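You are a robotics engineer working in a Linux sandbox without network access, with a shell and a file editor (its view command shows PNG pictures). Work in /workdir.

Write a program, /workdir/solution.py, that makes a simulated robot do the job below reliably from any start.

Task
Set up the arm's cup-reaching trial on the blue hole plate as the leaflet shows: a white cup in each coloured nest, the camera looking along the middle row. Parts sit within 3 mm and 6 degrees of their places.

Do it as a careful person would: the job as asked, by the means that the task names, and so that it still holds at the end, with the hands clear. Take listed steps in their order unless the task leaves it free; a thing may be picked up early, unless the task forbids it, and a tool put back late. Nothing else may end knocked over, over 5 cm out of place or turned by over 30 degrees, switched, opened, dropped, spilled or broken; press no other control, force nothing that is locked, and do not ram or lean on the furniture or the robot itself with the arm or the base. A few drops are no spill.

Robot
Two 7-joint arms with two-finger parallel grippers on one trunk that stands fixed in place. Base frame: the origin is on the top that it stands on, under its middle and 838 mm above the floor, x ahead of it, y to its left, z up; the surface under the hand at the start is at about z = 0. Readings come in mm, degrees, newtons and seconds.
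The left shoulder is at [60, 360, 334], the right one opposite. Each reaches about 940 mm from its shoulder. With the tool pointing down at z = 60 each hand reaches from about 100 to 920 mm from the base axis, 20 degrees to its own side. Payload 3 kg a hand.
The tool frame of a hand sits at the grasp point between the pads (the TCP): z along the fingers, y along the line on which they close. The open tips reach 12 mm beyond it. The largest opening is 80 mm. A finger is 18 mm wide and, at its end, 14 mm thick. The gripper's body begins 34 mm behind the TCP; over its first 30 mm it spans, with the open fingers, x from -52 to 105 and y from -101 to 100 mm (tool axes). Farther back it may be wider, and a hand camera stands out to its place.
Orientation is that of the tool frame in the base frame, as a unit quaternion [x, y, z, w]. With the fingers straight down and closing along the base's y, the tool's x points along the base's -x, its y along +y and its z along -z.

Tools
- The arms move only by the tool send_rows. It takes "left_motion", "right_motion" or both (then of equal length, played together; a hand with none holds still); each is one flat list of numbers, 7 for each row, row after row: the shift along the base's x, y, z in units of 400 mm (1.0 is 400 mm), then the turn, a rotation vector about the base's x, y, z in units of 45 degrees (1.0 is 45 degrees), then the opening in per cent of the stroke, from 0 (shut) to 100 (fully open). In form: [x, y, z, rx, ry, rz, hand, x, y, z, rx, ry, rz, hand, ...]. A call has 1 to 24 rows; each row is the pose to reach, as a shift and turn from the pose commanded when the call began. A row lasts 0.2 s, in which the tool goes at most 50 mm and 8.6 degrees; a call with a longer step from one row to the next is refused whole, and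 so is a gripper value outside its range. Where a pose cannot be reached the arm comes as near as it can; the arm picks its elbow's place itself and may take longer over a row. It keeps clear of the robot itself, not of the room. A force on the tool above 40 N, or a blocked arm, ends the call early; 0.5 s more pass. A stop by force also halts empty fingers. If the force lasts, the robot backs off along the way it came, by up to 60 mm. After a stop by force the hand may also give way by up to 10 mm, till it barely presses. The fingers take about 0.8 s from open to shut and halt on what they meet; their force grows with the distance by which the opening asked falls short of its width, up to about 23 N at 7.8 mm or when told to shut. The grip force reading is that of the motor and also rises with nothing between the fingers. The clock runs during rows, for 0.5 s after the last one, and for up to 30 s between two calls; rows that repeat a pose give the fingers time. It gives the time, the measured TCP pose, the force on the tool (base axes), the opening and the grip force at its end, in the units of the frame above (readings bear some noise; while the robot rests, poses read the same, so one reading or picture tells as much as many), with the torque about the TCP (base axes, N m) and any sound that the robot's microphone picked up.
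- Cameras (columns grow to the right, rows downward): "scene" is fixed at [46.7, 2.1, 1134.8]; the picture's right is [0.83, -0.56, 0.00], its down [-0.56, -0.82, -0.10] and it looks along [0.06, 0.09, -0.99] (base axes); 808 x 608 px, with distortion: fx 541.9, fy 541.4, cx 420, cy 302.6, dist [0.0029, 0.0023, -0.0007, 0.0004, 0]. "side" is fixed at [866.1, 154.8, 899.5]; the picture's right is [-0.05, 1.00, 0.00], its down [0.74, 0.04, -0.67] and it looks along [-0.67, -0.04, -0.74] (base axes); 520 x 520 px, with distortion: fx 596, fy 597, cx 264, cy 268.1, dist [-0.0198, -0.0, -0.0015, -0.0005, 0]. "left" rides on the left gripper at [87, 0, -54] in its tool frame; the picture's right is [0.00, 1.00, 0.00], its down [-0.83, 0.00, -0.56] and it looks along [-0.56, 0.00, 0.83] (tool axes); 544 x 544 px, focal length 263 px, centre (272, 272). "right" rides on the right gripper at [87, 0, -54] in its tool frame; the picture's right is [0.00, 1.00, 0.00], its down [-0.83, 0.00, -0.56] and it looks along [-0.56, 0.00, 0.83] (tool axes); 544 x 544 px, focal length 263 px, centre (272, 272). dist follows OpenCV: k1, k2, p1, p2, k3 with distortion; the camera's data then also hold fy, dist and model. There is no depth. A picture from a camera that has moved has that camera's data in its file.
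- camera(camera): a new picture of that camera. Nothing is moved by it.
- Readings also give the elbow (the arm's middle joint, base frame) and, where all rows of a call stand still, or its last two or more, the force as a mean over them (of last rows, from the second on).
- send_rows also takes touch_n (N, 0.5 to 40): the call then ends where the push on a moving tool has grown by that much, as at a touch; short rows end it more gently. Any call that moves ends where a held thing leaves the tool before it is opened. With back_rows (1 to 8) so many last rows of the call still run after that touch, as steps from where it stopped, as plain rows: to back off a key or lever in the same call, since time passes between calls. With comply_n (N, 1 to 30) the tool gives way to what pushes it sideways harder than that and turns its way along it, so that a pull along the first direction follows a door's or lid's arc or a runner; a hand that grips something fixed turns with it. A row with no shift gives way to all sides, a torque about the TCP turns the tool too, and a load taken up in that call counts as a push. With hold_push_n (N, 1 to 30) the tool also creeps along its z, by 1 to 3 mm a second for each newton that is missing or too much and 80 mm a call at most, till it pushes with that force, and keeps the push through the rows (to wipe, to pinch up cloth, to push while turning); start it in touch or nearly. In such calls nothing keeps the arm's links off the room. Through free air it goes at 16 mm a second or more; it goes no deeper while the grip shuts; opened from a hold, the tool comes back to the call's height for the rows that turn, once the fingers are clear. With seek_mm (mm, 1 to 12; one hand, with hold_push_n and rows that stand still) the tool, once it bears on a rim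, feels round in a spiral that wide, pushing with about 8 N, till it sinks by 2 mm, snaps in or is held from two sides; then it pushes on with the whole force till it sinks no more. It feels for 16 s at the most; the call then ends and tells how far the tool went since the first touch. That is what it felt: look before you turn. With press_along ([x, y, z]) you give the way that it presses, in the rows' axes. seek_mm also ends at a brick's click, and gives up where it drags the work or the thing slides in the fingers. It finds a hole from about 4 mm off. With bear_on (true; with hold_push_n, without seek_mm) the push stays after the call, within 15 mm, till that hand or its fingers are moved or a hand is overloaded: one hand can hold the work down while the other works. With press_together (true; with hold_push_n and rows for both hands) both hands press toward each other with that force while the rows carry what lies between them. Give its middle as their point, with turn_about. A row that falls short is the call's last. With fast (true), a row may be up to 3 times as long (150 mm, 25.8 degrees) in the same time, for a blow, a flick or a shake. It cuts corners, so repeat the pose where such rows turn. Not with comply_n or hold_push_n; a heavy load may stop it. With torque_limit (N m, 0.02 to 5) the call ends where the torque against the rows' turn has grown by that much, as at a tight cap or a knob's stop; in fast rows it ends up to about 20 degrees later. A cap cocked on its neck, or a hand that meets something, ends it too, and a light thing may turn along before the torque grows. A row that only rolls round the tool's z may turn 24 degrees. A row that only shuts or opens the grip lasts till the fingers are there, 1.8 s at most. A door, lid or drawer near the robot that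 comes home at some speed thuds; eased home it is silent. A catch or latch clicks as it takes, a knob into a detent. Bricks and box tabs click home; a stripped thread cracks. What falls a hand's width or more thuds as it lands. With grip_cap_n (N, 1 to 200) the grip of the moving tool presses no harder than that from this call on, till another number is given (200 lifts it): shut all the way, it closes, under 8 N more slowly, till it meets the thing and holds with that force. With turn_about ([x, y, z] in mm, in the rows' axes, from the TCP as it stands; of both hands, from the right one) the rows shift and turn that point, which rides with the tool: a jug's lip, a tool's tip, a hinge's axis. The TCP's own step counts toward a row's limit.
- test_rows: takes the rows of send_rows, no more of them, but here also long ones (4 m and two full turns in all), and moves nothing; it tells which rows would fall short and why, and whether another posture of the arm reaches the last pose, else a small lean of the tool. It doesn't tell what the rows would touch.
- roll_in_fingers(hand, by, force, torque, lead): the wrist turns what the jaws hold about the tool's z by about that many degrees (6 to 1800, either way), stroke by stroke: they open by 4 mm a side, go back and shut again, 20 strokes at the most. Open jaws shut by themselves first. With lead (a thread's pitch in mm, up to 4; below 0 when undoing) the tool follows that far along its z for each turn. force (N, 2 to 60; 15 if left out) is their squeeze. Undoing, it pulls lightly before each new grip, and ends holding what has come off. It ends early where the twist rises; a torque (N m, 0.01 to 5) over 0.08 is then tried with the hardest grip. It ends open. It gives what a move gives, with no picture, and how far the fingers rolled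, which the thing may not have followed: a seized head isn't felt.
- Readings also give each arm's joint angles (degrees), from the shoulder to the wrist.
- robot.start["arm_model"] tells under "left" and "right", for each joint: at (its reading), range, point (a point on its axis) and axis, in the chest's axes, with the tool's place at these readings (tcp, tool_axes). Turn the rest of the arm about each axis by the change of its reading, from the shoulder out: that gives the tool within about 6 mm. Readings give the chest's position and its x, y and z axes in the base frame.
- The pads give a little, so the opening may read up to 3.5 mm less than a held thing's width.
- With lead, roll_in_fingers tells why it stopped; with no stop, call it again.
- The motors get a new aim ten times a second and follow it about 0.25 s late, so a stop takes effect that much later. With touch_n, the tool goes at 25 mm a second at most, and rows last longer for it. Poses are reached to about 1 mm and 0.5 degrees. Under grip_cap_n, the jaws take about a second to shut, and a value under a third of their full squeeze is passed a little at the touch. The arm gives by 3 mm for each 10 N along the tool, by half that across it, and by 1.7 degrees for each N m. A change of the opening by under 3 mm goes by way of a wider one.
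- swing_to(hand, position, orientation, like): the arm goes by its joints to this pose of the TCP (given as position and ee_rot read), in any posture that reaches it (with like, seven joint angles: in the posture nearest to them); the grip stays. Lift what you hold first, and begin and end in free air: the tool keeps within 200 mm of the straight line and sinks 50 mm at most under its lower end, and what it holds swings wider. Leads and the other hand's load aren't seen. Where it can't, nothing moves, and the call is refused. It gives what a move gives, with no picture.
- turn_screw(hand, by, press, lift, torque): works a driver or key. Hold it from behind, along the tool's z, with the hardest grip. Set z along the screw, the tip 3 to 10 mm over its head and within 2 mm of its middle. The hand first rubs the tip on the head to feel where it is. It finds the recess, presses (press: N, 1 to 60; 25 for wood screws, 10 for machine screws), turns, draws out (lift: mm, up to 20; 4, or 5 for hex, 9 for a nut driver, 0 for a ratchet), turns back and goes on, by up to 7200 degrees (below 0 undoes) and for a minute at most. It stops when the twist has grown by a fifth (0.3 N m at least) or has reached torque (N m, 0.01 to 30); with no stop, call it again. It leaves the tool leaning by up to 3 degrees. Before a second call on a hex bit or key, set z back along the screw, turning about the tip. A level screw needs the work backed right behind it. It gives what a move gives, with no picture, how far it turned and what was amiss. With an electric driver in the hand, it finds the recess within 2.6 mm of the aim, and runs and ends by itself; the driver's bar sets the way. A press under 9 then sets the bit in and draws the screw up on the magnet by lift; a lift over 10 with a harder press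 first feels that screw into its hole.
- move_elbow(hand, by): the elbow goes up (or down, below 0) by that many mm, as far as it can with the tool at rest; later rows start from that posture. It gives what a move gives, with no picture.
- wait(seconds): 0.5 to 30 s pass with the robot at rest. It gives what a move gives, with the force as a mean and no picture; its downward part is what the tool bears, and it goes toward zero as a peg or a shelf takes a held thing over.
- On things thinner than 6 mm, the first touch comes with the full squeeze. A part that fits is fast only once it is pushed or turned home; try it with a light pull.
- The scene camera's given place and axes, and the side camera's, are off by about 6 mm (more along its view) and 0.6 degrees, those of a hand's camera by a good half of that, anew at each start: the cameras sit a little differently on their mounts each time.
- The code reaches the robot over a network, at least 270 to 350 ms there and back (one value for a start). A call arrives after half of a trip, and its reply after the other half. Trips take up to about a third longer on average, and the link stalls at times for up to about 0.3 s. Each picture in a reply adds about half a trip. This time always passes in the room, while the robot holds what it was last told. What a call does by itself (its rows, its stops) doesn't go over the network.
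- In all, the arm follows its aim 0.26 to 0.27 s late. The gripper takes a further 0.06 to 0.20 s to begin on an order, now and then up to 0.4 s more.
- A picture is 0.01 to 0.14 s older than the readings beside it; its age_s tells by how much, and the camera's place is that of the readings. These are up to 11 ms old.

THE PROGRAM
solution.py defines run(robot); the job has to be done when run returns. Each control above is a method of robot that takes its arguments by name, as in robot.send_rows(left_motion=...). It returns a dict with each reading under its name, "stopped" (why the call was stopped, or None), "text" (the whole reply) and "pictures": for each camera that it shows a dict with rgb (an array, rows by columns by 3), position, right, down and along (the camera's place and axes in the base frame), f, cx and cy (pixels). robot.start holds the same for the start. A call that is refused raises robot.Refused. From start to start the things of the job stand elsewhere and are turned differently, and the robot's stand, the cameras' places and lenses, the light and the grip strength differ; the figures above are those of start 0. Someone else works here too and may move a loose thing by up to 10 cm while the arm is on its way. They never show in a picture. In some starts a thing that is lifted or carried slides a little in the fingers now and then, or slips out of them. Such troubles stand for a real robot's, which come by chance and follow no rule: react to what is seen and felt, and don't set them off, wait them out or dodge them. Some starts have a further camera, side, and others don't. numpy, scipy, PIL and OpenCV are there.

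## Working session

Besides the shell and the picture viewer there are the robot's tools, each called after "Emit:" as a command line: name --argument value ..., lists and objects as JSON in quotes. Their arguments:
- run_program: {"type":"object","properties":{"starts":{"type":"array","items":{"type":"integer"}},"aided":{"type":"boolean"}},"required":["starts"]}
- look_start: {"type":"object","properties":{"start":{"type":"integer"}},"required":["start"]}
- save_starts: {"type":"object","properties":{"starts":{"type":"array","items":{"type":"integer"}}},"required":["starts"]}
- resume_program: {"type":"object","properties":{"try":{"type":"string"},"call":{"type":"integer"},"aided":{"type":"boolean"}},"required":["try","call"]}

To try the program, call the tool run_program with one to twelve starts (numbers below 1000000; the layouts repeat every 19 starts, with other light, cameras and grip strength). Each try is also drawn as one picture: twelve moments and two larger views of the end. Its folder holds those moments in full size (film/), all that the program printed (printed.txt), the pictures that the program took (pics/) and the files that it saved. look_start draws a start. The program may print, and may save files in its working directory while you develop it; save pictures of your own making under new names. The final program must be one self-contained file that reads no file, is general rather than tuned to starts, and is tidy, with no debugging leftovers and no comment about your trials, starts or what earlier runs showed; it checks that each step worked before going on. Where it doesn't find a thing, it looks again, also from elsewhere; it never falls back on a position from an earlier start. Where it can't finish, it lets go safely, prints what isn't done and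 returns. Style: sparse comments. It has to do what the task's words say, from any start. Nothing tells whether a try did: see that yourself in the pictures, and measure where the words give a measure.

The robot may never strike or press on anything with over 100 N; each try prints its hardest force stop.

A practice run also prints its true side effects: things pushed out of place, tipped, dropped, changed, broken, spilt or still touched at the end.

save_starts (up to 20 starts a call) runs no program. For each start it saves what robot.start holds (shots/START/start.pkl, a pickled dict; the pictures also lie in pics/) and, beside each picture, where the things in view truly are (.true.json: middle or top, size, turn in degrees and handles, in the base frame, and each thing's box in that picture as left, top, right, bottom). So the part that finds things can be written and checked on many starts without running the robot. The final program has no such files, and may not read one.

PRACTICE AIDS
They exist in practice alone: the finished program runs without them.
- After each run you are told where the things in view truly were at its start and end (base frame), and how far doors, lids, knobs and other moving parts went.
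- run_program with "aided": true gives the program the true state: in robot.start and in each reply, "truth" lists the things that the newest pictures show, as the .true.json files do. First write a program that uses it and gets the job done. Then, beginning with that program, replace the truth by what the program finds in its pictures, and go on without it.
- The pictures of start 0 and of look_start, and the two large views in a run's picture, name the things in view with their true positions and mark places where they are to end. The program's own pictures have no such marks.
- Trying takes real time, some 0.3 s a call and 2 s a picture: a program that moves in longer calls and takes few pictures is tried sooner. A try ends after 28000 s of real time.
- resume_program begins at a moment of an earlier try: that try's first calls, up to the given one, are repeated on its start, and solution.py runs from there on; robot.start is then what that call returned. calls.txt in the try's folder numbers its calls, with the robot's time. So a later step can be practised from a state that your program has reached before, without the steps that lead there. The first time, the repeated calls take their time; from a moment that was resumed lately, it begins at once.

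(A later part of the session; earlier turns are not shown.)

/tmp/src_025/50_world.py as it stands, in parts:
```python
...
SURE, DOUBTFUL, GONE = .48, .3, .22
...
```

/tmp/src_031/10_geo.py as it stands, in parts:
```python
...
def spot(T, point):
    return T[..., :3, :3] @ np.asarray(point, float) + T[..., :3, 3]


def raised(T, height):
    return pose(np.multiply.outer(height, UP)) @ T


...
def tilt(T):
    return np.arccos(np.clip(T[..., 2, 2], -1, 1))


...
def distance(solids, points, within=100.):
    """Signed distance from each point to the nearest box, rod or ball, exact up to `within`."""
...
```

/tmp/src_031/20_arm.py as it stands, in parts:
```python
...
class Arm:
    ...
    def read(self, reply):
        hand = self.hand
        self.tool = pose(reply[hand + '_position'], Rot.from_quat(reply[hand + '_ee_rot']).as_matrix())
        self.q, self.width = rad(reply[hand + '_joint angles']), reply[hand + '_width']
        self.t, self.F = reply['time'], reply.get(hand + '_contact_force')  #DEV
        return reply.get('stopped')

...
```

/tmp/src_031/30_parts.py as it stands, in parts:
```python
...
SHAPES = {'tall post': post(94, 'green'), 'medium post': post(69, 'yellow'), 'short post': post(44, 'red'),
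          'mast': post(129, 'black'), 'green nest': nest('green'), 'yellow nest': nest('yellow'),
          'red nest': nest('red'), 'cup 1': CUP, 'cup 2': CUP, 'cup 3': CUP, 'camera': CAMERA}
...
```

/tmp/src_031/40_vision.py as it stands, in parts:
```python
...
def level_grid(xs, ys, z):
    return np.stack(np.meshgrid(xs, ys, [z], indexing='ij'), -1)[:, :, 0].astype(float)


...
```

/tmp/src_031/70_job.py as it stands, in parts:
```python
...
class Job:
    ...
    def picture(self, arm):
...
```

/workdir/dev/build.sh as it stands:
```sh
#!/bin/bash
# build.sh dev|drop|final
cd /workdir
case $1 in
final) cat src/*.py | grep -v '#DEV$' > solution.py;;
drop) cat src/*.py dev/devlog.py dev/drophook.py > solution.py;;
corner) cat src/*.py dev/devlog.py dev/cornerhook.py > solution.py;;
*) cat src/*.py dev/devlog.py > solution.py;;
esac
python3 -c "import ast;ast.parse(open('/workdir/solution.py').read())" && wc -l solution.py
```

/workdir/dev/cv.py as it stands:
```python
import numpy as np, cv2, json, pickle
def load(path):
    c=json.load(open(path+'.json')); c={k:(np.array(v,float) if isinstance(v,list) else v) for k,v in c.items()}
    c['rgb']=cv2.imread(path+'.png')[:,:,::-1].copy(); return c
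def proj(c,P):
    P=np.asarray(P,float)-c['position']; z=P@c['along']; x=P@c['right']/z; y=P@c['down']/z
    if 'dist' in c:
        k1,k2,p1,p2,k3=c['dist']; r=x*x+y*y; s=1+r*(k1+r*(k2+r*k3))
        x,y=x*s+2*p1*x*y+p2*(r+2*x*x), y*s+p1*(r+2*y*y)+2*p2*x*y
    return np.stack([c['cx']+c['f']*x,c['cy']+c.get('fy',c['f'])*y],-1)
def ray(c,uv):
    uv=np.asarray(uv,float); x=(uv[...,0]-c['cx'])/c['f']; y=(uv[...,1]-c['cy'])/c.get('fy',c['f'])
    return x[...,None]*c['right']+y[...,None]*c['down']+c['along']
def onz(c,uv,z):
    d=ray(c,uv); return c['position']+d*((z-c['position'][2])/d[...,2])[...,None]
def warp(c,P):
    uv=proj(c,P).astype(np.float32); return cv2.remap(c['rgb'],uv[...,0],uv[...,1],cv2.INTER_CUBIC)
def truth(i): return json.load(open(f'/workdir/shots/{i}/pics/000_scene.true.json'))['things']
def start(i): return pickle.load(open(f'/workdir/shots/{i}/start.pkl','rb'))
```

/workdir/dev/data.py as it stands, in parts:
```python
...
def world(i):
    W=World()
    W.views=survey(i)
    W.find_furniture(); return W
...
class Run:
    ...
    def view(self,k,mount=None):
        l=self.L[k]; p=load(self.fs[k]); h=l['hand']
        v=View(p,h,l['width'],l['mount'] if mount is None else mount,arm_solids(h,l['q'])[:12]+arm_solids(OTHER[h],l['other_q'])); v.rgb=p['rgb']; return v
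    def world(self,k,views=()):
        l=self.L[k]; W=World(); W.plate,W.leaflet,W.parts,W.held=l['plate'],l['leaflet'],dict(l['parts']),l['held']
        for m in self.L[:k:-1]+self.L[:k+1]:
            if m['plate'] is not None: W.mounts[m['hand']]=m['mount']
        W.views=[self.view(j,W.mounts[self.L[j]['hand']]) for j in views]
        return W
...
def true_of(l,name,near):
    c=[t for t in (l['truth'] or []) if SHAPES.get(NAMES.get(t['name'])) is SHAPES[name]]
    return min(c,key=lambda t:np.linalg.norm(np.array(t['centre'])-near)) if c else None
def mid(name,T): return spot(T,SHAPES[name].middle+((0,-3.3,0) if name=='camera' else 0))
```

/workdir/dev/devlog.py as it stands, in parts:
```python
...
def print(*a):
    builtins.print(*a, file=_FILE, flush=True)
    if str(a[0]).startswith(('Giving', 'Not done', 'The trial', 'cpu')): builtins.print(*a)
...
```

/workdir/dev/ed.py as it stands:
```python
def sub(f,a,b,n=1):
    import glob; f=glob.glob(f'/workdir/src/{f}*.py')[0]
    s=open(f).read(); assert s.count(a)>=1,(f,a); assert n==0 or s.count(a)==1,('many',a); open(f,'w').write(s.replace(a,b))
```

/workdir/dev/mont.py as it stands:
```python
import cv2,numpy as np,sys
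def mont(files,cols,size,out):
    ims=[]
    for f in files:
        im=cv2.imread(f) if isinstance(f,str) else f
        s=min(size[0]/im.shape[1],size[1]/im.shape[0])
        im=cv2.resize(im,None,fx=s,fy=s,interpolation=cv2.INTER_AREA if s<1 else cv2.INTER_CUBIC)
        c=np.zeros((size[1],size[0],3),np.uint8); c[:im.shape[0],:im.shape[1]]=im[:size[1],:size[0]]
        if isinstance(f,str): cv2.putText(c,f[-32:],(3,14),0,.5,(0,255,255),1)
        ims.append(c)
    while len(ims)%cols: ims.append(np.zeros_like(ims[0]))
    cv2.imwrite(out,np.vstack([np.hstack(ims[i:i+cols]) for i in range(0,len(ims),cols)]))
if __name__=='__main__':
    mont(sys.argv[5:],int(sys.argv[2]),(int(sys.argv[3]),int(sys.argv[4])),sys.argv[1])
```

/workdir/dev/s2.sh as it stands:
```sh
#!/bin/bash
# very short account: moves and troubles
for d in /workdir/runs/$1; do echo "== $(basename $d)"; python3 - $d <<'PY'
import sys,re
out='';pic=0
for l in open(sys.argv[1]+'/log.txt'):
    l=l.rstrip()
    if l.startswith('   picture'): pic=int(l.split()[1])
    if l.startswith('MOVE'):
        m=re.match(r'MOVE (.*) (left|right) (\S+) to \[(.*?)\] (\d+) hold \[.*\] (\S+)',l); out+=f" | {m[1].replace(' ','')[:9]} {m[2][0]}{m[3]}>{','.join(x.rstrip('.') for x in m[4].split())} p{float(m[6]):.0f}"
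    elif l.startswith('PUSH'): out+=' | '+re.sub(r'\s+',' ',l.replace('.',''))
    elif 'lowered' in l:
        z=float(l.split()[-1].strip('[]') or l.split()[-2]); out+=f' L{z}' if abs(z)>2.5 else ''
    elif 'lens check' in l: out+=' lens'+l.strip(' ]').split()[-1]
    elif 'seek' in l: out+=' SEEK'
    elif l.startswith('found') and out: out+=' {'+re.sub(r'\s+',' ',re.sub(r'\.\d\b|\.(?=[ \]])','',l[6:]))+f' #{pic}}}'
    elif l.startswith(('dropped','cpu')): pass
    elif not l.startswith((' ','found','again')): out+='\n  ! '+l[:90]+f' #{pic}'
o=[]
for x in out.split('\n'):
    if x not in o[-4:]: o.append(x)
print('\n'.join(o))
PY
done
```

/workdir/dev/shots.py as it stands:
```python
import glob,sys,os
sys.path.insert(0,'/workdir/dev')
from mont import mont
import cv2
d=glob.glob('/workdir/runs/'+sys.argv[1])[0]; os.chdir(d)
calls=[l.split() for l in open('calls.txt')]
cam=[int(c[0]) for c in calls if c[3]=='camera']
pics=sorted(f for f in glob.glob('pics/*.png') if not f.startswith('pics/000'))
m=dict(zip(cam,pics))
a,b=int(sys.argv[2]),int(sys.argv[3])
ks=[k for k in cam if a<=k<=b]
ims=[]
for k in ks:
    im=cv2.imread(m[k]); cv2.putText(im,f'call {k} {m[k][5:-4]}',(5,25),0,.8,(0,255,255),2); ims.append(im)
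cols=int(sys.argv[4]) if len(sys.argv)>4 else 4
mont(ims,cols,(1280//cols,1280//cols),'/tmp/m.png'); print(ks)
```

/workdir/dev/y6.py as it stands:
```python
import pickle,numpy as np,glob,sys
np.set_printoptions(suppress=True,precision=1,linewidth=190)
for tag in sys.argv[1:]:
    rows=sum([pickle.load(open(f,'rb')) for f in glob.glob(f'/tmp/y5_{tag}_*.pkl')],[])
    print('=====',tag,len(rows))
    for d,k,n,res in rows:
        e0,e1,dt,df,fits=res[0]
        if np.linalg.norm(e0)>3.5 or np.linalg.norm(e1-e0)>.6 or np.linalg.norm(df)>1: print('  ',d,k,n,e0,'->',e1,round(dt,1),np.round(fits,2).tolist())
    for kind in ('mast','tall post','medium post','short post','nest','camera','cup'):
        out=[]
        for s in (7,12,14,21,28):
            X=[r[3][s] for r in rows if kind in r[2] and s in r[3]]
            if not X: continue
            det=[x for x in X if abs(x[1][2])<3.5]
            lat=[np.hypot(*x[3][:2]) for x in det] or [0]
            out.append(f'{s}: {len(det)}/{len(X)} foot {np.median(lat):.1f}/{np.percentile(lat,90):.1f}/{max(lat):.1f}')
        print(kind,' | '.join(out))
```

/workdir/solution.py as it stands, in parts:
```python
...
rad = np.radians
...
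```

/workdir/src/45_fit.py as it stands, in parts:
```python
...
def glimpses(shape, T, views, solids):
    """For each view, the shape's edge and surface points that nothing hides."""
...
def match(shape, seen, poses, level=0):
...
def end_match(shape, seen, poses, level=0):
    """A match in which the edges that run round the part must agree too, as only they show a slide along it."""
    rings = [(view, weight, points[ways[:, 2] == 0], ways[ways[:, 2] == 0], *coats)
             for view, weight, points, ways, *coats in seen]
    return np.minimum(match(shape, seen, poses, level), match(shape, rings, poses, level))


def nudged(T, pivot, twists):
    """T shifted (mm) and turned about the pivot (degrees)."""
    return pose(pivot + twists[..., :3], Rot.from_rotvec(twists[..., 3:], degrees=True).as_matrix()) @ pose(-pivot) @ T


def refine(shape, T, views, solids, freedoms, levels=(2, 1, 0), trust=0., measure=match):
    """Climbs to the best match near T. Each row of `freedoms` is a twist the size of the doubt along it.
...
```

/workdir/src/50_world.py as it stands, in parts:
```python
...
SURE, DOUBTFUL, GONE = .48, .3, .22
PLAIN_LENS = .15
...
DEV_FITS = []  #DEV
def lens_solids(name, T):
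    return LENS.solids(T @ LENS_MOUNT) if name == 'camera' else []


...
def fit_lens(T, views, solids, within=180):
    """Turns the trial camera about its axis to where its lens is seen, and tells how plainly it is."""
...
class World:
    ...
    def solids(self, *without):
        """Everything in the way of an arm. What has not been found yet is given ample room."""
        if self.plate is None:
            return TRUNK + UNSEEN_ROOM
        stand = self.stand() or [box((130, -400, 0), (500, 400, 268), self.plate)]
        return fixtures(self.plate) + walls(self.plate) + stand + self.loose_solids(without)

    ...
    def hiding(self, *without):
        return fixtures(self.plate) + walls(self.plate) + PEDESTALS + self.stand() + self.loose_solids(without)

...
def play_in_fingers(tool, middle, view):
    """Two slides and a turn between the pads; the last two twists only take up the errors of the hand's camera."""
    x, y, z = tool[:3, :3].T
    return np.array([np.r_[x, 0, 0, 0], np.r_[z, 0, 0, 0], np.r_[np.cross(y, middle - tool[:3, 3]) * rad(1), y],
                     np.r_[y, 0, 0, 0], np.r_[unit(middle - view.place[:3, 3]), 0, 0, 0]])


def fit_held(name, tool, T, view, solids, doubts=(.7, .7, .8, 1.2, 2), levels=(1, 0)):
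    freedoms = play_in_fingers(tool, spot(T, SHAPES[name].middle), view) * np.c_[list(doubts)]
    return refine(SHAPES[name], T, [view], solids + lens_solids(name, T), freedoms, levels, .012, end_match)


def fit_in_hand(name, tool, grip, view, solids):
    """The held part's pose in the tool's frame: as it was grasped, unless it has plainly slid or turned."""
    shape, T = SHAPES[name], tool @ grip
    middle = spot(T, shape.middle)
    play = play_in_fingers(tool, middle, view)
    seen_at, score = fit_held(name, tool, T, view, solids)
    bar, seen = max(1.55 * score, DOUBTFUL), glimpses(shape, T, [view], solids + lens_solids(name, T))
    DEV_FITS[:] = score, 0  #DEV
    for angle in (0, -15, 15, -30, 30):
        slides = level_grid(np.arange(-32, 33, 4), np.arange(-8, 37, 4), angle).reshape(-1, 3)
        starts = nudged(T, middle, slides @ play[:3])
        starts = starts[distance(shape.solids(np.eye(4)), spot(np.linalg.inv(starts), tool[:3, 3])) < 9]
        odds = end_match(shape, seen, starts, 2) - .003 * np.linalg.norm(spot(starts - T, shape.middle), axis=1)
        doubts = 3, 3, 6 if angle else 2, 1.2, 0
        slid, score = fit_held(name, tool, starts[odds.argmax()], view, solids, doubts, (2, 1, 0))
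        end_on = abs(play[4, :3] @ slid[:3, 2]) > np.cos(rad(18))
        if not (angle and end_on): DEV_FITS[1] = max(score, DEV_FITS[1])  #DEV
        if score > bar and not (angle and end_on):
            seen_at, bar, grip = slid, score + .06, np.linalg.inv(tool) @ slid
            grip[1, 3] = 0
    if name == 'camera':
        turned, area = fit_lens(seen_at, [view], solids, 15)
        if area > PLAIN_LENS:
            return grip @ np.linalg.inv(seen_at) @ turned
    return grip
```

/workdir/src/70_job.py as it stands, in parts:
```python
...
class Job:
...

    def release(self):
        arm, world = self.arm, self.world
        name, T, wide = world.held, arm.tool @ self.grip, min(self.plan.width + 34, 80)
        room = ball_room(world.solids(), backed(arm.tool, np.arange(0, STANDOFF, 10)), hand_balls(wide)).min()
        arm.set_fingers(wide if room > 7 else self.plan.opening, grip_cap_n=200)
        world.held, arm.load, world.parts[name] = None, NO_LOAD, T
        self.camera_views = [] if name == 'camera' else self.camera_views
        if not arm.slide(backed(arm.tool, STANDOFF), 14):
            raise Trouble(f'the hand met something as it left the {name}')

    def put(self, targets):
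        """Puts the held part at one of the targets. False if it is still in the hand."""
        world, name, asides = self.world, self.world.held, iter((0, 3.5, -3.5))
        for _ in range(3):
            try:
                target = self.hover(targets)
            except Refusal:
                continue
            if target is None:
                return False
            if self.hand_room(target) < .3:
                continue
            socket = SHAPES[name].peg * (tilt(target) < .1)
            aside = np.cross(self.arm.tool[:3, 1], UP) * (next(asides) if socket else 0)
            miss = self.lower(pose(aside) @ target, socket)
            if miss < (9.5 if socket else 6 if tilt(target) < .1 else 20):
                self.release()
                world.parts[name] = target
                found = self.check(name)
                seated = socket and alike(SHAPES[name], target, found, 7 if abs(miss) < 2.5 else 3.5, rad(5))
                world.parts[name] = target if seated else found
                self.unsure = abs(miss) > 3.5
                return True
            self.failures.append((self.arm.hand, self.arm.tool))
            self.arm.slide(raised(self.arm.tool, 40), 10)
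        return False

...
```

```bash
cd /workdir/dev; export OMP_NUM_THREADS=1 OPENBLAS_NUM_THREADS=1; cat > y7.py <<'E'
"""cache in-hand cases (cropped to what the fit needs)"""
from data import *
C=[]
for d in sorted(glob.glob('/workdir/runs/*')):
    if not os.path.exists(d+'/log.pkl') or int(os.path.basename(d)[:3])<13: continue
    R=Run(os.path.basename(d))
    if len(R.fs)!=len(R.L): continue
    for k,l in enumerate(R.L):
        n=l['held']
        if not n or not l.get('truth') or (k and R.L[k-1]['held']): continue
        t=true_of(l,n,mid(n,l['tool']@l['grip']))
        if t is not None: C.append((os.path.basename(d),k,n,t))
pickle.dump(C,open('cases.pkl','wb')); print(len(C))
E
python3 y7.py
cat > y8.py <<'E'
from data import *
C=[c for c in pickle.load(open('cases.pkl','rb')) if c[2]==sys.argv[1]]
R=None; stats={}
for d,k,n,t in C:
    if R is None or os.path.basename(R.d)!=d: R=Run(d)
    l=R.L[k]; tool=l['tool']; T0=tool@l['grip']
    if tilt(T0)>.1 or t['tilt']>=3: continue
    Tt=raised(T0,t['centre'][2]-mid(n,T0)[2]); v=R.view(k); so=R.world(k).hiding(); shape=SHAPES[n]
    for s in (7,14,21,28):
        T=raised(Tt,s); seen_at,score=fit_held(n,tool,T,v,so); bar=max(1.55*score,DOUBTFUL)
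        drops=np.arange(3,34,1.5); starts=raised(T,-drops)
        seen=glimpses(shape,T,[v],so)
        o2=end_match(shape,seen,starts,2); o1=end_match(shape,seen,raised(seen_at,-drops),1); a2=match(shape,seen,starts,2)
        res={}
        for tag,st in (('l2',starts[o2.argmax()]),('l1',starts[o1.argmax()]),('a2',starts[a2.argmax()])):
            res[tag]=fit_held(n,tool,st,v,so,(1,2,.8,1.2,1),(1,0))
        res['five']=max((fit_held(n,tool,raised(T,-x),v,so,(1,3,.8,1.2,1),(1,0)) for x in range(6,31,6)),key=lambda f:f[1])
        for tag,(F,sc) in res.items():
            right=abs(F[2,3]-Tt[2,3])<3.5
            stats.setdefault((s,tag),[]).append((right,right and sc>bar,not right and sc>bar,np.hypot(*(F-Tt)[:2,3]),sc,score))
for key,x in sorted(stats.items()):
    x=np.array(x,float); print(key,len(x),'right',x[:,0].sum(),'accepted',x[:,1].sum(),'wrong acc',x[:,2].sum(),'foot',np.percentile(x[x[:,1]>0,3],[50,90,100]),'sc',np.percentile(x[:,4],[5,50]),'nom',np.percentile(x[:,5],[50,95]))
E
time (python3 y8.py mast > /tmp/a.txt & python3 y8.py 'tall post' > /tmp/b.txt; wait); cat /tmp/a.txt /tmp/b.txt
```

```text
936
(7, 'a2') 73 right 66.0 accepted 18.0 wrong acc 0.0 foot [0.5  1.13 1.33] sc [0.36 0.44] nom [0.32 0.37]
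(7, 'five') 73 right 73.0 accepted 18.0 wrong acc 0.0 foot [0.65 1.03 1.33] sc [0.36 0.45] nom [0.32 0.37]
(7, 'l1') 73 right 60.0 accepted 9.0 wrong acc 0.0 foot [0.72 1.13 1.32] sc [0.34 0.41] nom [0.32 0.37]
(7, 'l2') 73 right 72.0 accepted 19.0 wrong acc 0.0 foot [0.51 1.13 1.33] sc [0.36 0.45] nom [0.32 0.37]
(14, 'a2') 73 right 56.0 accepted 56.0 wrong acc 17.0 foot [0.7  1.17 1.54] sc [0.34 0.43] nom [0.14 0.17]
(14, 'five') 73 right 70.0 accepted 70.0 wrong acc 3.0 foot [0.7  1.33 2.05] sc [0.36 0.45] nom [0.14 0.17]
(14, 'l1') 73 right 68.0 accepted 67.0 wrong acc 5.0 foot [0.7  1.25 2.07] sc [0.35 0.45] nom [0.14 0.17]
(14, 'l2') 73 right 71.0 accepted 71.0 wrong acc 1.0 foot [0.7  1.17 1.85] sc [0.36 0.46] nom [0.14 0.17]
(21, 'a2') 73 right 56.0 accepted 56.0 wrong acc 17.0 foot [0.68 1.11 1.54] sc [0.33 0.43] nom [0.14 0.17]
(21, 'five') 73 right 69.0 accepted 67.0 wrong acc 4.0 foot [0.71 1.23 1.95] sc [0.36 0.44] nom [0.14 0.17]
(21, 'l1') 73 right 71.0 accepted 71.0 wrong acc 1.0 foot [0.67 1.19 1.97] sc [0.34 0.46] nom [0.14 0.17]
(21, 'l2') 73 right 72.0 accepted 72.0 wrong acc 0.0 foot [0.71 1.24 1.97] sc [0.36 0.46] nom [0.14 0.17]
(28, 'a2') 73 right 59.0 accepted 59.0 wrong acc 14.0 foot [0.63 1.14 1.56] sc [0.34 0.44] nom [0.13 0.16]
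(28, 'five') 73 right 70.0 accepted 68.0 wrong acc 3.0 foot [0.75 1.33 2.09] sc [0.36 0.45] nom [0.13 0.16]
(28, 'l1') 73 right 71.0 accepted 70.0 wrong acc 2.0 foot [0.66 1.21 2.05] sc [0.37 0.45] nom [0.13 0.16]
(28, 'l2') 73 right 73.0 accepted 73.0 wrong acc 0.0 foot [0.67 1.26 2.05] sc [0.36 0.45] nom [0.13 0.16]
(7, 'a2') 78 right 78.0 accepted 61.0 wrong acc 0.0 foot [0.7  1.25 2.46] sc [0.45 0.54] nom [0.29 0.44]
(7, 'five') 78 right 78.0 accepted 60.0 wrong acc 0.0 foot [0.72 1.57 2.3 ] sc [0.45 0.54] nom [0.29 0.44]
(7, 'l1') 78 right 72.0 accepted 54.0 wrong acc 0.0 foot [0.82 1.43 2.74] sc [0.43 0.5 ] nom [0.29 0.44]
(7, 'l2') 78 right 78.0 accepted 61.0 wrong acc 0.0 foot [0.7  1.25 2.46] sc [0.45 0.54] nom [0.29 0.44]
(14, 'a2') 78 right 78.0 accepted 77.0 wrong acc 0.0 foot [0.74 1.4  2.25] sc [0.45 0.54] nom [0.08 0.12]
(14, 'five') 78 right 77.0 accepted 77.0 wrong acc 1.0 foot [0.77 1.57 2.69] sc [0.45 0.53] nom [0.08 0.12]
(14, 'l1') 78 right 72.0 accepted 71.0 wrong acc 5.0 foot [0.75 1.29 2.51] sc [0.45 0.53] nom [0.08 0.12]
(14, 'l2') 78 right 78.0 accepted 77.0 wrong acc 0.0 foot [0.74 1.38 2.25] sc [0.45 0.54] nom [0.08 0.12]
(21, 'a2') 78 right 78.0 accepted 78.0 wrong acc 0.0 foot [0.75 1.33 2.55] sc [0.45 0.54] nom [0.03 0.06]
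(21, 'five') 78 right 77.0 accepted 77.0 wrong acc 1.0 foot [0.9  1.68 2.99] sc [0.44 0.53] nom [0.03 0.06]
(21, 'l1') 78 right 76.0 accepted 76.0 wrong acc 1.0 foot [0.75 1.28 2.55] sc [0.45 0.54] nom [0.03 0.06]
(21, 'l2') 78 right 78.0 accepted 78.0 wrong acc 0.0 foot [0.76 1.33 2.55] sc [0.45 0.54] nom [0.03 0.06]
(28, 'a2') 78 right 78.0 accepted 78.0 wrong acc 0.0 foot [0.74 1.35 2.46] sc [0.45 0.54] nom [0.02 0.05]
(28, 'five') 78 right 76.0 accepted 76.0 wrong acc 2.0 foot [0.78 1.52 3.25] sc [0.43 0.54] nom [0.02 0.05]
(28, 'l1') 78 right 76.0 accepted 76.0 wrong acc 1.0 foot [0.74 1.23 1.76] sc [0.45 0.54] nom [0.02 0.05]
(28, 'l2') 78 right 78.0 accepted 78.0 wrong acc 0.0 foot [0.74 1.35 2.46] sc [0.45 0.54] nom [0.02 0.05]
real	2m10.353s
user	4m2.737s
sys	0m0.515s
```

```bash
cd /workdir/dev; python3 - <<'E'
from ed import sub
s=open('/workdir/src/50_world.py').read()
i=s.index('def fit_held')
s=s[:i]+'''def fit_held(name, tool, T, view, solids, doubts=(.7, .7, .8, 1.2, 2), levels=(1, 0)):
    freedoms = play_in_fingers(tool, spot(T, SHAPES[name].middle), view) * np.c_[list(doubts)]
    return refine(SHAPES[name], T, [view], solids + lens_solids(name, T), freedoms, levels, .012, end_match)


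def likely_slides(shape, tool, T, play):
    """Sets of poses that a held part may have slid to, straight down first, with the doubts of a fit from there."""
    yield raised(T, -np.arange(3, 34, 1.5)), (1, 2, .8, 1.2, 1), (1, 0)
    for angle in (0, -15, 15, -30, 30):
        slides = level_grid(np.arange(-32, 33, 4), np.arange(-8, 37, 4), angle).reshape(-1, 3)
        yield nudged(T, spot(T, shape.middle), slides @ play[:3]), (3, 3, 6 if angle else 2, 1.2, 0), (2, 1, 0)


def fit_in_hand(name, tool, grip, view, solids):
    """The held part's pose in the tool's frame: as it was grasped, unless it has plainly slid or turned."""
    shape, T = SHAPES[name], tool @ grip
    play = play_in_fingers(tool, spot(T, shape.middle), view)
    seen_at, score = fit_held(name, tool, T, view, solids)
    bar, seen = max(1.55 * score, DOUBTFUL), glimpses(shape, T, [view], solids + lens_solids(name, T))
    DEV_FITS[:] = score, 0  #DEV
    for starts, doubts, levels in likely_slides(shape, tool, T, play):
        between_pads = distance(shape.solids(np.eye(4)), spot(np.linalg.inv(starts), tool[:3, 3])) < 9
        odds = end_match(shape, seen, starts, 2) - .003 * np.linalg.norm(spot(starts - T, shape.middle), axis=1)
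        start = starts[(odds + between_pads).argmax()]
        slid, score = fit_held(name, tool, start, view, solids, doubts, levels)
        turned_end_on = start[:3, 2] @ T[:3, 2] < .99 and abs(play[4, :3] @ slid[:3, 2]) > np.cos(rad(18))
        if not turned_end_on: DEV_FITS[1] = max(score, DEV_FITS[1])  #DEV
        if score > bar and not turned_end_on:
            seen_at, bar, grip = slid, score + .06, np.linalg.inv(tool) @ slid
            grip[1, 3] = 0
    if name == 'camera':
        turned, area = fit_lens(seen_at, [view], solids, 15)
        if area > PLAIN_LENS:
            return grip @ np.linalg.inv(seen_at) @ turned
    return grip
'''
s=s.replace('likely_slides(shape, tool, T, play)','likely_slides(shape, T, play)')
open('/workdir/src/50_world.py','w').write(s)
sub('70','''    def release(self):
''','''    def slid_down(self, miss):
        """Whether a part that seems to have stopped short is seen to hang lower in the fingers by as much."""
        world, tool, view = self.world, self.arm.tool, self.picture(self.arm)
        as_grasped, as_slid = (fit_held(world.held, tool, raised(tool @ self.grip, -drop), view, world.hiding())[1]
                               for drop in (0., miss))
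        print('   slid down?', round(miss, 1), round(as_grasped, 2), round(as_slid, 2))  #DEV
        return as_slid > max(as_grasped + .05, GONE)

    def release(self):
''')
sub('70','if miss < (9.5 if socket else 6 if tilt(target) < .1 else 20):','if miss < (9.5 if socket else 6 if tilt(target) < .1 else 20) or self.slid_down(miss):')
E
export OMP_NUM_THREADS=1 OPENBLAS_NUM_THREADS=1; python3 y2.py | cut -c1-62; rm /tmp/y5_new_*; (nohup python3 y5.py new 0 2 > /tmp/y5a.log 2>&1 &) ; (nohup python3 y5.py new 1 2 > /tmp/y5b.log 2>&1 &) ; for i in $(seq 52); do sleep 10; pgrep -f y5.py >/dev/null || break; done
```

```text
[309.9    9.72   0.  ] [ 2.37 -1.71  2.28]
81 [310.4 120.8 165.5] [ -0.87   0.   121.59] [0.13 0.45] [0.5
87 [310.4 119.9 166.3] [ -0.23   0.   119.78] [0.13 0.5 ] [0.5
93 [309.1 119.9 165.9] [  4.16   0.   118.13] [0.13 0.44] [0.5
100 [ 274.2 -213.8  165.7] [  3.01   0.   118.06] [0.18 0.42] 
106 [ 413.8 -214.4  165.7] [ -0.09   0.   118.47] [0.21 0.49] 
112 [414.8 234.6 165.8] [ -1.22   0.   118.48] [0.13 0.42] 0
119 [ 415.7 -214.7  166.1] [ -3.53   0.   118.33] [0.17 0.48] 
125 [ 415.4 -214.1  166. ] [  0.63   0.   118.32] [0.15 0.51] 
131 [ 415.7 -214.2  165.6] [  1.37   0.   118.28] [0.16 0.47] 
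140 [ 415.1 -214.4  165.5] [ -2.04   0.   118.35] [0.18 0.5 ] 
146 [ 415.7 -214.6  166.1] [  0.72   0.   118.17] [0.15 0.47] 
152 [ 415.2 -215.   165.6] [  2.78   0.   118.16] [0.17 0.42] 
159 [ 415.  -213.9  165.3] [  5.17   0.   117.87] [0.12 0.3 ] 
166 [ 273.5 -214.1  165.8] [  5.22   0.   117.61] [0.12 0.31] 
173 [ 274.7 -213.5  165.7] [  3.     0.   117.18] [0.16 0.38] 
179 [ 416.1 -214.5  165.7] [  0.04   0.   118.17] [0.17 0.47] 
186 [ 415.6 -214.3  165.9] [  0.98   0.   118.14] [0.14 0.48] 
193 [ 416.1 -214.7  165.8] [  5.9    0.   117.96] [0.14 0.39] 
199 [ 415.  -214.5  165.8] [ 21.76   0.   109.34] [0.12 0.39] 
205 [ 415.5 -214.4  165.3] [ 16.76   0.   110.56] [0.13 0.42] 
211 [ 414.8 -214.6  166. ] [ 27.84   0.   106.7 ] [0.14 0.37] 
```

```bash
cd /workdir/dev; pgrep -f y5.py; for i in $(seq 50); do pgrep -f 'y5.py new' >/dev/null || break; sleep 10; done; cat /tmp/y5a.log /tmp/y5b.log; ls /tmp/y5_*; python3 y6.py new; md5sum ../solution.py /tmp/final_031.py; grep -n 'slid_down' ../src/*.py
```

```text
/tmp/y5_new_0.pkl
/tmp/y5_new_1.pkl
/tmp/y5_old_0.pkl
===== new 936
   016_start1 16 medium post [-1.7 -0.5 27.4] -> [-1.3 -0.3  1.3] -0.6 [0.06, 0.51]
   020_start18 64 camera [-0.   0.3  2.1] -> [-1.9  1.  -5. ] -18.5 [0.3, 0.47]
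   023_start114 61 cup 3 [-0.3  0.1  4.1] -> [-0.6  0.6 -0. ] 0.5 [0.16, 0.46]
   025_start139 51 cup 2 [ 0.2 -0.   5. ] -> [ 0.2  0.7 -0.8] 0.4 [0.17, 0.47]
   025_start161 16 medium post [-1.4 -1.3 28.8] -> [-0.6 -0.5 -0.2] 0.8 [0.05, 0.58]
   026_start206 34 camera [-0.4 -0.3 -0.8] -> [-0.5  0.2 -0. ] -0.1 [0.44, 0.45]
   028_start241 60 cup 3 [ 0.8 -0.5  5.9] -> [ 1.2 -0.6 -0.4] -0.7 [0.23, 0.5]
   029_start252 102 cup 2 [ 0.1 -0.8  1.6] -> [ 0.1 10.   9.4] -18.9 [0.34, 0.69]
   029_start260 48 red nest [-4.2  6.7  0.5] -> [-0.9  1.   0.6] -8.4 [0.27, 0.56]
   030_start267 82 cup 2 [-0.9 -0.4  4.4] -> [-0.9 -0.4  0.2] -0.7 [0.27, 0.54]
   017_start13 73 camera [1.  0.4 0.1] -> [0.6 0.1 1. ] 1.3 [0.43, 0.46]
   018_start111 34 camera [-0.2 -0.1  0.2] -> [-0.3  0.3  0.9] 0.1 [0.46, 0.47]
   026_start207 51 cup 3 [-0.2  0.5  3.8] -> [-0.5  0.5 -0.5] -0.8 [0.14, 0.51]
   027_start225 47 camera [-0.7  0.8 -3.8] -> [-0.7  0.8 -3.8] -2.8 [0.42, 0.47]
   029_start254 51 camera [ 4.5 -1.7 12.3] -> [ 4.5 -1.7 12.3] -32.0 [0.16, 0.27]
   029_start254 61 camera [-1.4 -3.3 -2.2] -> [ 0.3 -0.7  0.3] -1.8 [0.1, 0.5]
mast 7: 21/73 foot 0.3/1.0/1.3 | 14: 71/73 foot 0.5/1.1/1.7 | 21: 72/73 foot 0.5/1.1/1.7 | 28: 72/73 foot 0.5/1.2/1.7
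tall post 7: 14/17 foot 0.3/0.5/1.3 | 14: 21/21 foot 0.7/1.4/4.9 | 21: 24/24 foot 0.4/1.1/1.5 | 28: 16/16 foot 0.7/1.0/1.0
medium post 7: 15/16 foot 0.4/0.8/0.9 | 14: 16/16 foot 0.4/1.3/1.6 | 21: 18/18 foot 0.6/0.9/1.2 | 28: 26/26 foot 0.3/1.0/1.5
short post 7: 27/27 foot 1.0/1.6/2.1 | 14: 23/24 foot 1.0/1.4/1.8 | 21: 14/14 foot 0.9/2.1/2.6 | 28: 18/18 foot 1.2/1.9/3.2
nest 7: 98/119 foot 0.7/1.5/3.6 | 12: 102/105 foot 0.6/1.4/2.7
camera 7: 51/52 foot 0.6/1.2/2.2 | 12: 52/53 foot 0.6/1.4/2.3
cup 7: 100/103 foot 0.7/1.4/3.1 | 12: 98/102 foot 0.7/1.4/2.7
9291f3e66af0505b7587324572a66a6d  ../solution.py
9291f3e66af0505b7587324572a66a6d  /tmp/final_031.py
../src/70_job.py:245:    def slid_down(self, miss):
../src/70_job.py:278:            if miss < (9.5 if socket else 6 if tilt(target) < .1 else 20) or self.slid_down(miss):
```

```bash
cd /workdir; dev/build.sh dev; cat dev/drophook.py | head -20
```

```text
1916 solution.py

# practice only: let go of the part at a random point of its first carry
_DROP, _dropped, _take, _swing, _JOB = np.random.default_rng(), collections.Counter(), Job.take, Arm.swing, []
DROP_P = {'post': .25, 'mast': .3, 'nest': .45, 'camera': .6, 'cup': .6}
def take(self, name, plan, targets):
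    _take(self, name, plan, targets)
    p = [v for k, v in DROP_P.items() if k in name][0]
    _JOB[:] = [self] if not _dropped[name] and _DROP.random() < p and sum(_dropped.values()) < 6 else []
    _dropped[name] += bool(_JOB)
def travel(self, goal, solids, _travel=Arm.travel):
    if _JOB and len(self.load):
        job = _JOB.pop(); chain = [self.q] + (self.route(goal, solids) or [goal]); u = _DROP.random() * (len(chain) - 1); k = int(u)
        for q in chain[1:k + 1] + [chain[k] + (u - k) * (chain[k + 1] - chain[k])]: self.swing(q)
        print('DROP', job.world.held, 'from', (self.tool @ job.grip)[:3, 3].round())
        self.opening = min(80, self.width + 16); self.send(pose(_DROP.uniform(-12, 12, 3) * (1, 1, 0)) @ self.aim, [.3, .7, 1])
        raise Trouble('dropped on purpose')
    _travel(self, goal, solids)
Job.take, Arm.travel = take, travel
MOST_MOVES = 70
```

Emit:
run_program --starts '[1011,1004,290,291]' --aided true

```text
start 1011: the program ran to its end; ended at 741 s after 338 calls; force stops 0; side effects: none; picture: runs/034_start1011/film.png
truly, at the start (base frame, mm): short post middle [440.0, -54.0, 22.0], turned 106.0 degrees; red cup nest middle [208.0, -42.0, 14.0], turned -176.0 degrees; white trial cup middle [138.0, 56.0, 25.0], turned 86.0 degrees; medium post middle [426.0, -142.0, 35.0], turned 51.0 degrees; yellow cup nest middle [442.0, 91.0, 15.0], turned -104.0 degrees; white trial cup middle [137.0, 150.0, 25.0], turned 129.0 degrees; tall post middle [170.0, -145.0, 13.0], turned 2.0 degrees; green cup nest middle [366.0, 195.0, 14.0], turned 112.0 degrees; white trial cup middle [307.0, 359.0, 25.0], turned 53.0 degrees; camera mast middle [415.0, -215.0, 69.0], turned -90.0 degrees; white trial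 camera middle [494.0, 297.0, 39.0], turned 18.0 degrees; leaflet middle [588.0, 6.0, 133.0], turned -89.0 degrees
truly, at the end (base frame, mm): short post middle [255.0, -45.0, 26.0], turned -73.0 degrees; red cup nest middle [255.0, -45.0, 49.0], turned 131.0 degrees; white trial cup middle [256.0, -46.0, 79.0], turned 101.0 degrees; medium post middle [365.0, 10.0, 39.0], turned 36.0 degrees; yellow cup nest middle [365.0, 10.0, 74.0], turned 167.0 degrees; white trial cup middle [365.0, 10.0, 104.0], turned 159.0 degrees; tall post middle [365.0, -100.0, 51.0], turned -86.0 degrees; green cup nest middle [365.0, -100.0, 99.0], turned 19.0 degrees; white trial cup middle [365.0, -101.0, 129.0], turned 38.0 degrees; camera mast middle [310.0, 120.0, 69.0], turned -75.0 degrees; white trial camera middle [310.0, 116.0, 158.0], turned 0.0 degrees
truly, parts that move: tester lid clamp turns from 0 (shut) to 90 (open) degrees: 90 at the start, 90 to 90 on the way, 90 at the end; tester lid turns from 0 (shut) to 100 (open) degrees: -0 at the start, -0 to -0 on the way, -0 at the end; sprung pin bed slides from 0 (shut) to 1 (open) mm: -0 at the start, -0 to -0 on the way, -0 at the end
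The trial is set up.
cpu 150

start 1004: the program ran to its end; ended at 602 s after 241 calls; force stops 0; side effects: none; picture: runs/034_start1004/film.png
truly, at the start (base frame, mm): short post middle [263.0, -139.0, 22.0], turned 125.0 degrees; red cup nest middle [175.0, -117.0, 15.0], turned -129.0 degrees; white trial cup middle [104.0, 83.0, 25.0], turned -151.0 degrees; medium post middle [448.0, -277.0, 35.0], turned -162.0 degrees; yellow cup nest middle [409.0, 174.0, 14.0], turned 92.0 degrees; white trial cup middle [84.0, 209.0, 25.0], turned -65.0 degrees; tall post middle [450.0, -66.0, 13.0], turned 87.0 degrees; green cup nest middle [500.0, 305.0, 15.0], turned -116.0 degrees; white trial cup middle [382.0, 334.0, 25.0], turned -97.0 degrees; camera mast middle [415.0, -215.0, 69.0], turned -90.0 degrees; white trial camera middle [233.0, 311.0, 23.0], turned -8.0 degrees; leaflet middle [621.0, -49.0, 133.0], turned -98.0 degrees; camera lead middle [802.0, 521.0, 19.0]; cell camera head middle [877.0, 431.0, 123.0], turned to 0.0 degrees (shut -90.0, open 90.0)
truly, at the end (base frame, mm): short post middle [255.0, -45.0, 26.0], turned -176.0 degrees; red cup nest middle [255.0, -46.0, 49.0], turned -130.0 degrees; white trial cup middle [104.0, 83.0, 25.0], turned -151.0 degrees; medium post middle [365.0, 10.0, 39.0], turned -161.0 degrees; yellow cup nest middle [365.0, 10.0, 74.0], turned -10.0 degrees; white trial cup middle [445.0, 175.0, 25.0], turned -124.0 degrees; tall post middle [365.0, -100.0, 51.0], turned 4.0 degrees; green cup nest middle [365.0, -100.0, 99.0], turned -176.0 degrees; white trial cup middle [382.0, 334.0, 25.0], turned -97.0 degrees; camera mast middle [310.0, 120.0, 69.0], turned -75.0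 degrees; white trial camera middle [136.0, 275.0, 21.0], turned 120.0 degrees
truly, parts that move: cell camera head turns from -90 (shut) to 90 (open) degrees: 0 at the start, 0 to 0 on the way, 0 at the end; tester lid clamp turns from 0 (shut) to 90 (open) degrees: 90 at the start, 90 to 90 on the way, 90 at the end; tester lid turns from 0 (shut) to 100 (open) degrees: -0 at the start, -0 to -0 on the way, -0 at the end
Traceback (most recent call last):
  File "solution.py", line 1893, in run
    job.build()
    ~~~~~~~~~^^
  File "solution.py", line 1858, in build
    self.next_move(self.steps_left())()
    ~~~~~~~~~~~~~~^^^^^^^^^^^^^^^^^^^
  File "solution.py", line 1821, in next_move
    raise Stuck(f'I find no way to grasp the {name}')
<run_path>.Stuck: I find no way to grasp the camera
Giving up: I find no way to grasp the camera.
Not done: camera, cup, cup, cup
cpu 211

start 290: the program ran to its end; ended at 488 s after 234 calls; force stops 0; side effects: none; picture: runs/034_start290/film.png
truly, at the start (base frame, mm): short post middle [255.0, 10.0, 26.0], turned 10.0 degrees; red cup nest middle [330.0, 171.0, 14.0], turned -96.0 degrees; white trial cup middle [260.0, 323.0, 25.0], turned 41.0 degrees; medium post middle [182.0, 16.0, 35.0], turned -115.0 degrees; yellow cup nest middle [97.0, 101.0, 15.0], turned -55.0 degrees; white trial cup middle [518.0, 320.0, 25.0], turned 73.0 degrees; tall post middle [101.0, 33.0, 47.0], turned -18.0 degrees; green cup nest middle [139.0, -77.0, 15.0], turned 66.0 degrees; white trial cup middle [436.0, 196.0, 25.0], turned -28.0 degrees; camera mast middle [415.0, -215.0, 69.0], turned -90.0 degrees; white trial camera middle [418.0, -113.0, 39.0], turned 42.0 degrees; leaflet middle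 [594.0, -31.0, 133.0], turned -93.0 degrees
truly, at the end (base frame, mm): short post middle [255.0, -45.0, 26.0], turned 25.0 degrees; red cup nest middle [255.0, -45.0, 49.0], turned 125.0 degrees; white trial cup middle [365.0, 10.0, 104.0], turned 41.0 degrees; medium post middle [365.0, 10.0, 39.0], turned -100.0 degrees; yellow cup nest middle [365.0, 10.0, 74.0], turned -143.0 degrees; white trial cup middle [365.0, -99.0, 129.0], turned 43.0 degrees; tall post middle [365.0, -100.0, 51.0], turned -33.0 degrees; green cup nest middle [365.0, -100.0, 99.0], turned 51.0 degrees; white trial cup middle [254.0, -45.0, 79.0], turned -58.0 degrees; camera mast middle [310.0, 120.0, 69.0], turned -76.0 degrees; white trial camera middle [310.0, 117.0, 158.0], turned 0.0 degrees
truly, parts that move: tester lid clamp turns from 0 (shut) to 90 (open) degrees: 90 at the start, 90 to 90 on the way, 90 at the end; tester lid turns from 0 (shut) to 100 (open) degrees: -0 at the start, -0 to -0 on the way, -0 at the end; sprung pin bed slides from 0 (shut) to 1 (open) mm: -0 at the start, -0 to -0 on the way, -0 at the end
The trial is set up.
cpu 84

start 291: the program ran to its end; ended at 485 s after 227 calls; force stops 0; side effects: none; picture: runs/034_start291/film.png
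truly, at the start (base frame, mm): short post middle [119.0, -136.0, 22.0], turned -47.0 degrees; red cup nest middle [124.0, -17.0, 15.0], turned 160.0 degrees; white trial cup middle [98.0, 185.0, 25.0], turned -5.0 degrees; medium post middle [23.0, -127.0, 35.0], turned -89.0 degrees; yellow cup nest middle [424.0, 10.0, 15.0], turned 104.0 degrees; white trial cup middle [340.0, 335.0, 25.0], turned 1.0 degrees; tall post middle [99.0, 67.0, 47.0], turned -85.0 degrees; green cup nest middle [317.0, 189.0, 15.0], turned -75.0 degrees; white trial cup middle [429.0, 324.0, 25.0], turned -40.0 degrees; camera mast middle [415.0, -215.0, 69.0], turned -90.0 degrees; white trial camera middle [412.0, 235.0, 43.0], turned -90.0 degrees; leaflet middle [624.0, 1.0, 133.0], turned -89.0 degrees
truly, at the end (base frame, mm): short post middle [255.0, -45.0, 26.0], turned -47.0 degrees; red cup nest middle [255.0, -46.0, 49.0], turned 130.0 degrees; white trial cup middle [255.0, -44.0, 79.0], turned -21.0 degrees; medium post middle [365.0, 10.0, 39.0], turned -58.0 degrees; yellow cup nest middle [365.0, 10.0, 74.0], turned 59.0 degrees; white trial cup middle [365.0, -100.0, 129.0], turned -28.0 degrees; tall post middle [365.0, -100.0, 51.0], turned -130.0 degrees; green cup nest middle [365.0, -100.0, 99.0], turned -150.0 degrees; white trial cup middle [365.0, 11.0, 104.0], turned -56.0 degrees; camera mast middle [310.0, 120.0, 69.0], turned -75.0 degrees; white trial camera middle [310.0, 117.0, 158.0], turned -2.0 degrees
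truly, parts that move: tester lid clamp turns from 0 (shut) to 90 (open) degrees: 90 at the start, 90 to 90 on the way, 90 at the end; tester lid turns from 0 (shut) to 100 (open) degrees: -0 at the start, -0 to -0 on the way, -0 at the end; sprung pin bed slides from 0 (shut) to 1 (open) mm: -0 at the start, -0 to -0 on the way, -0 at the end
The trial is set up.
cpu 85
```

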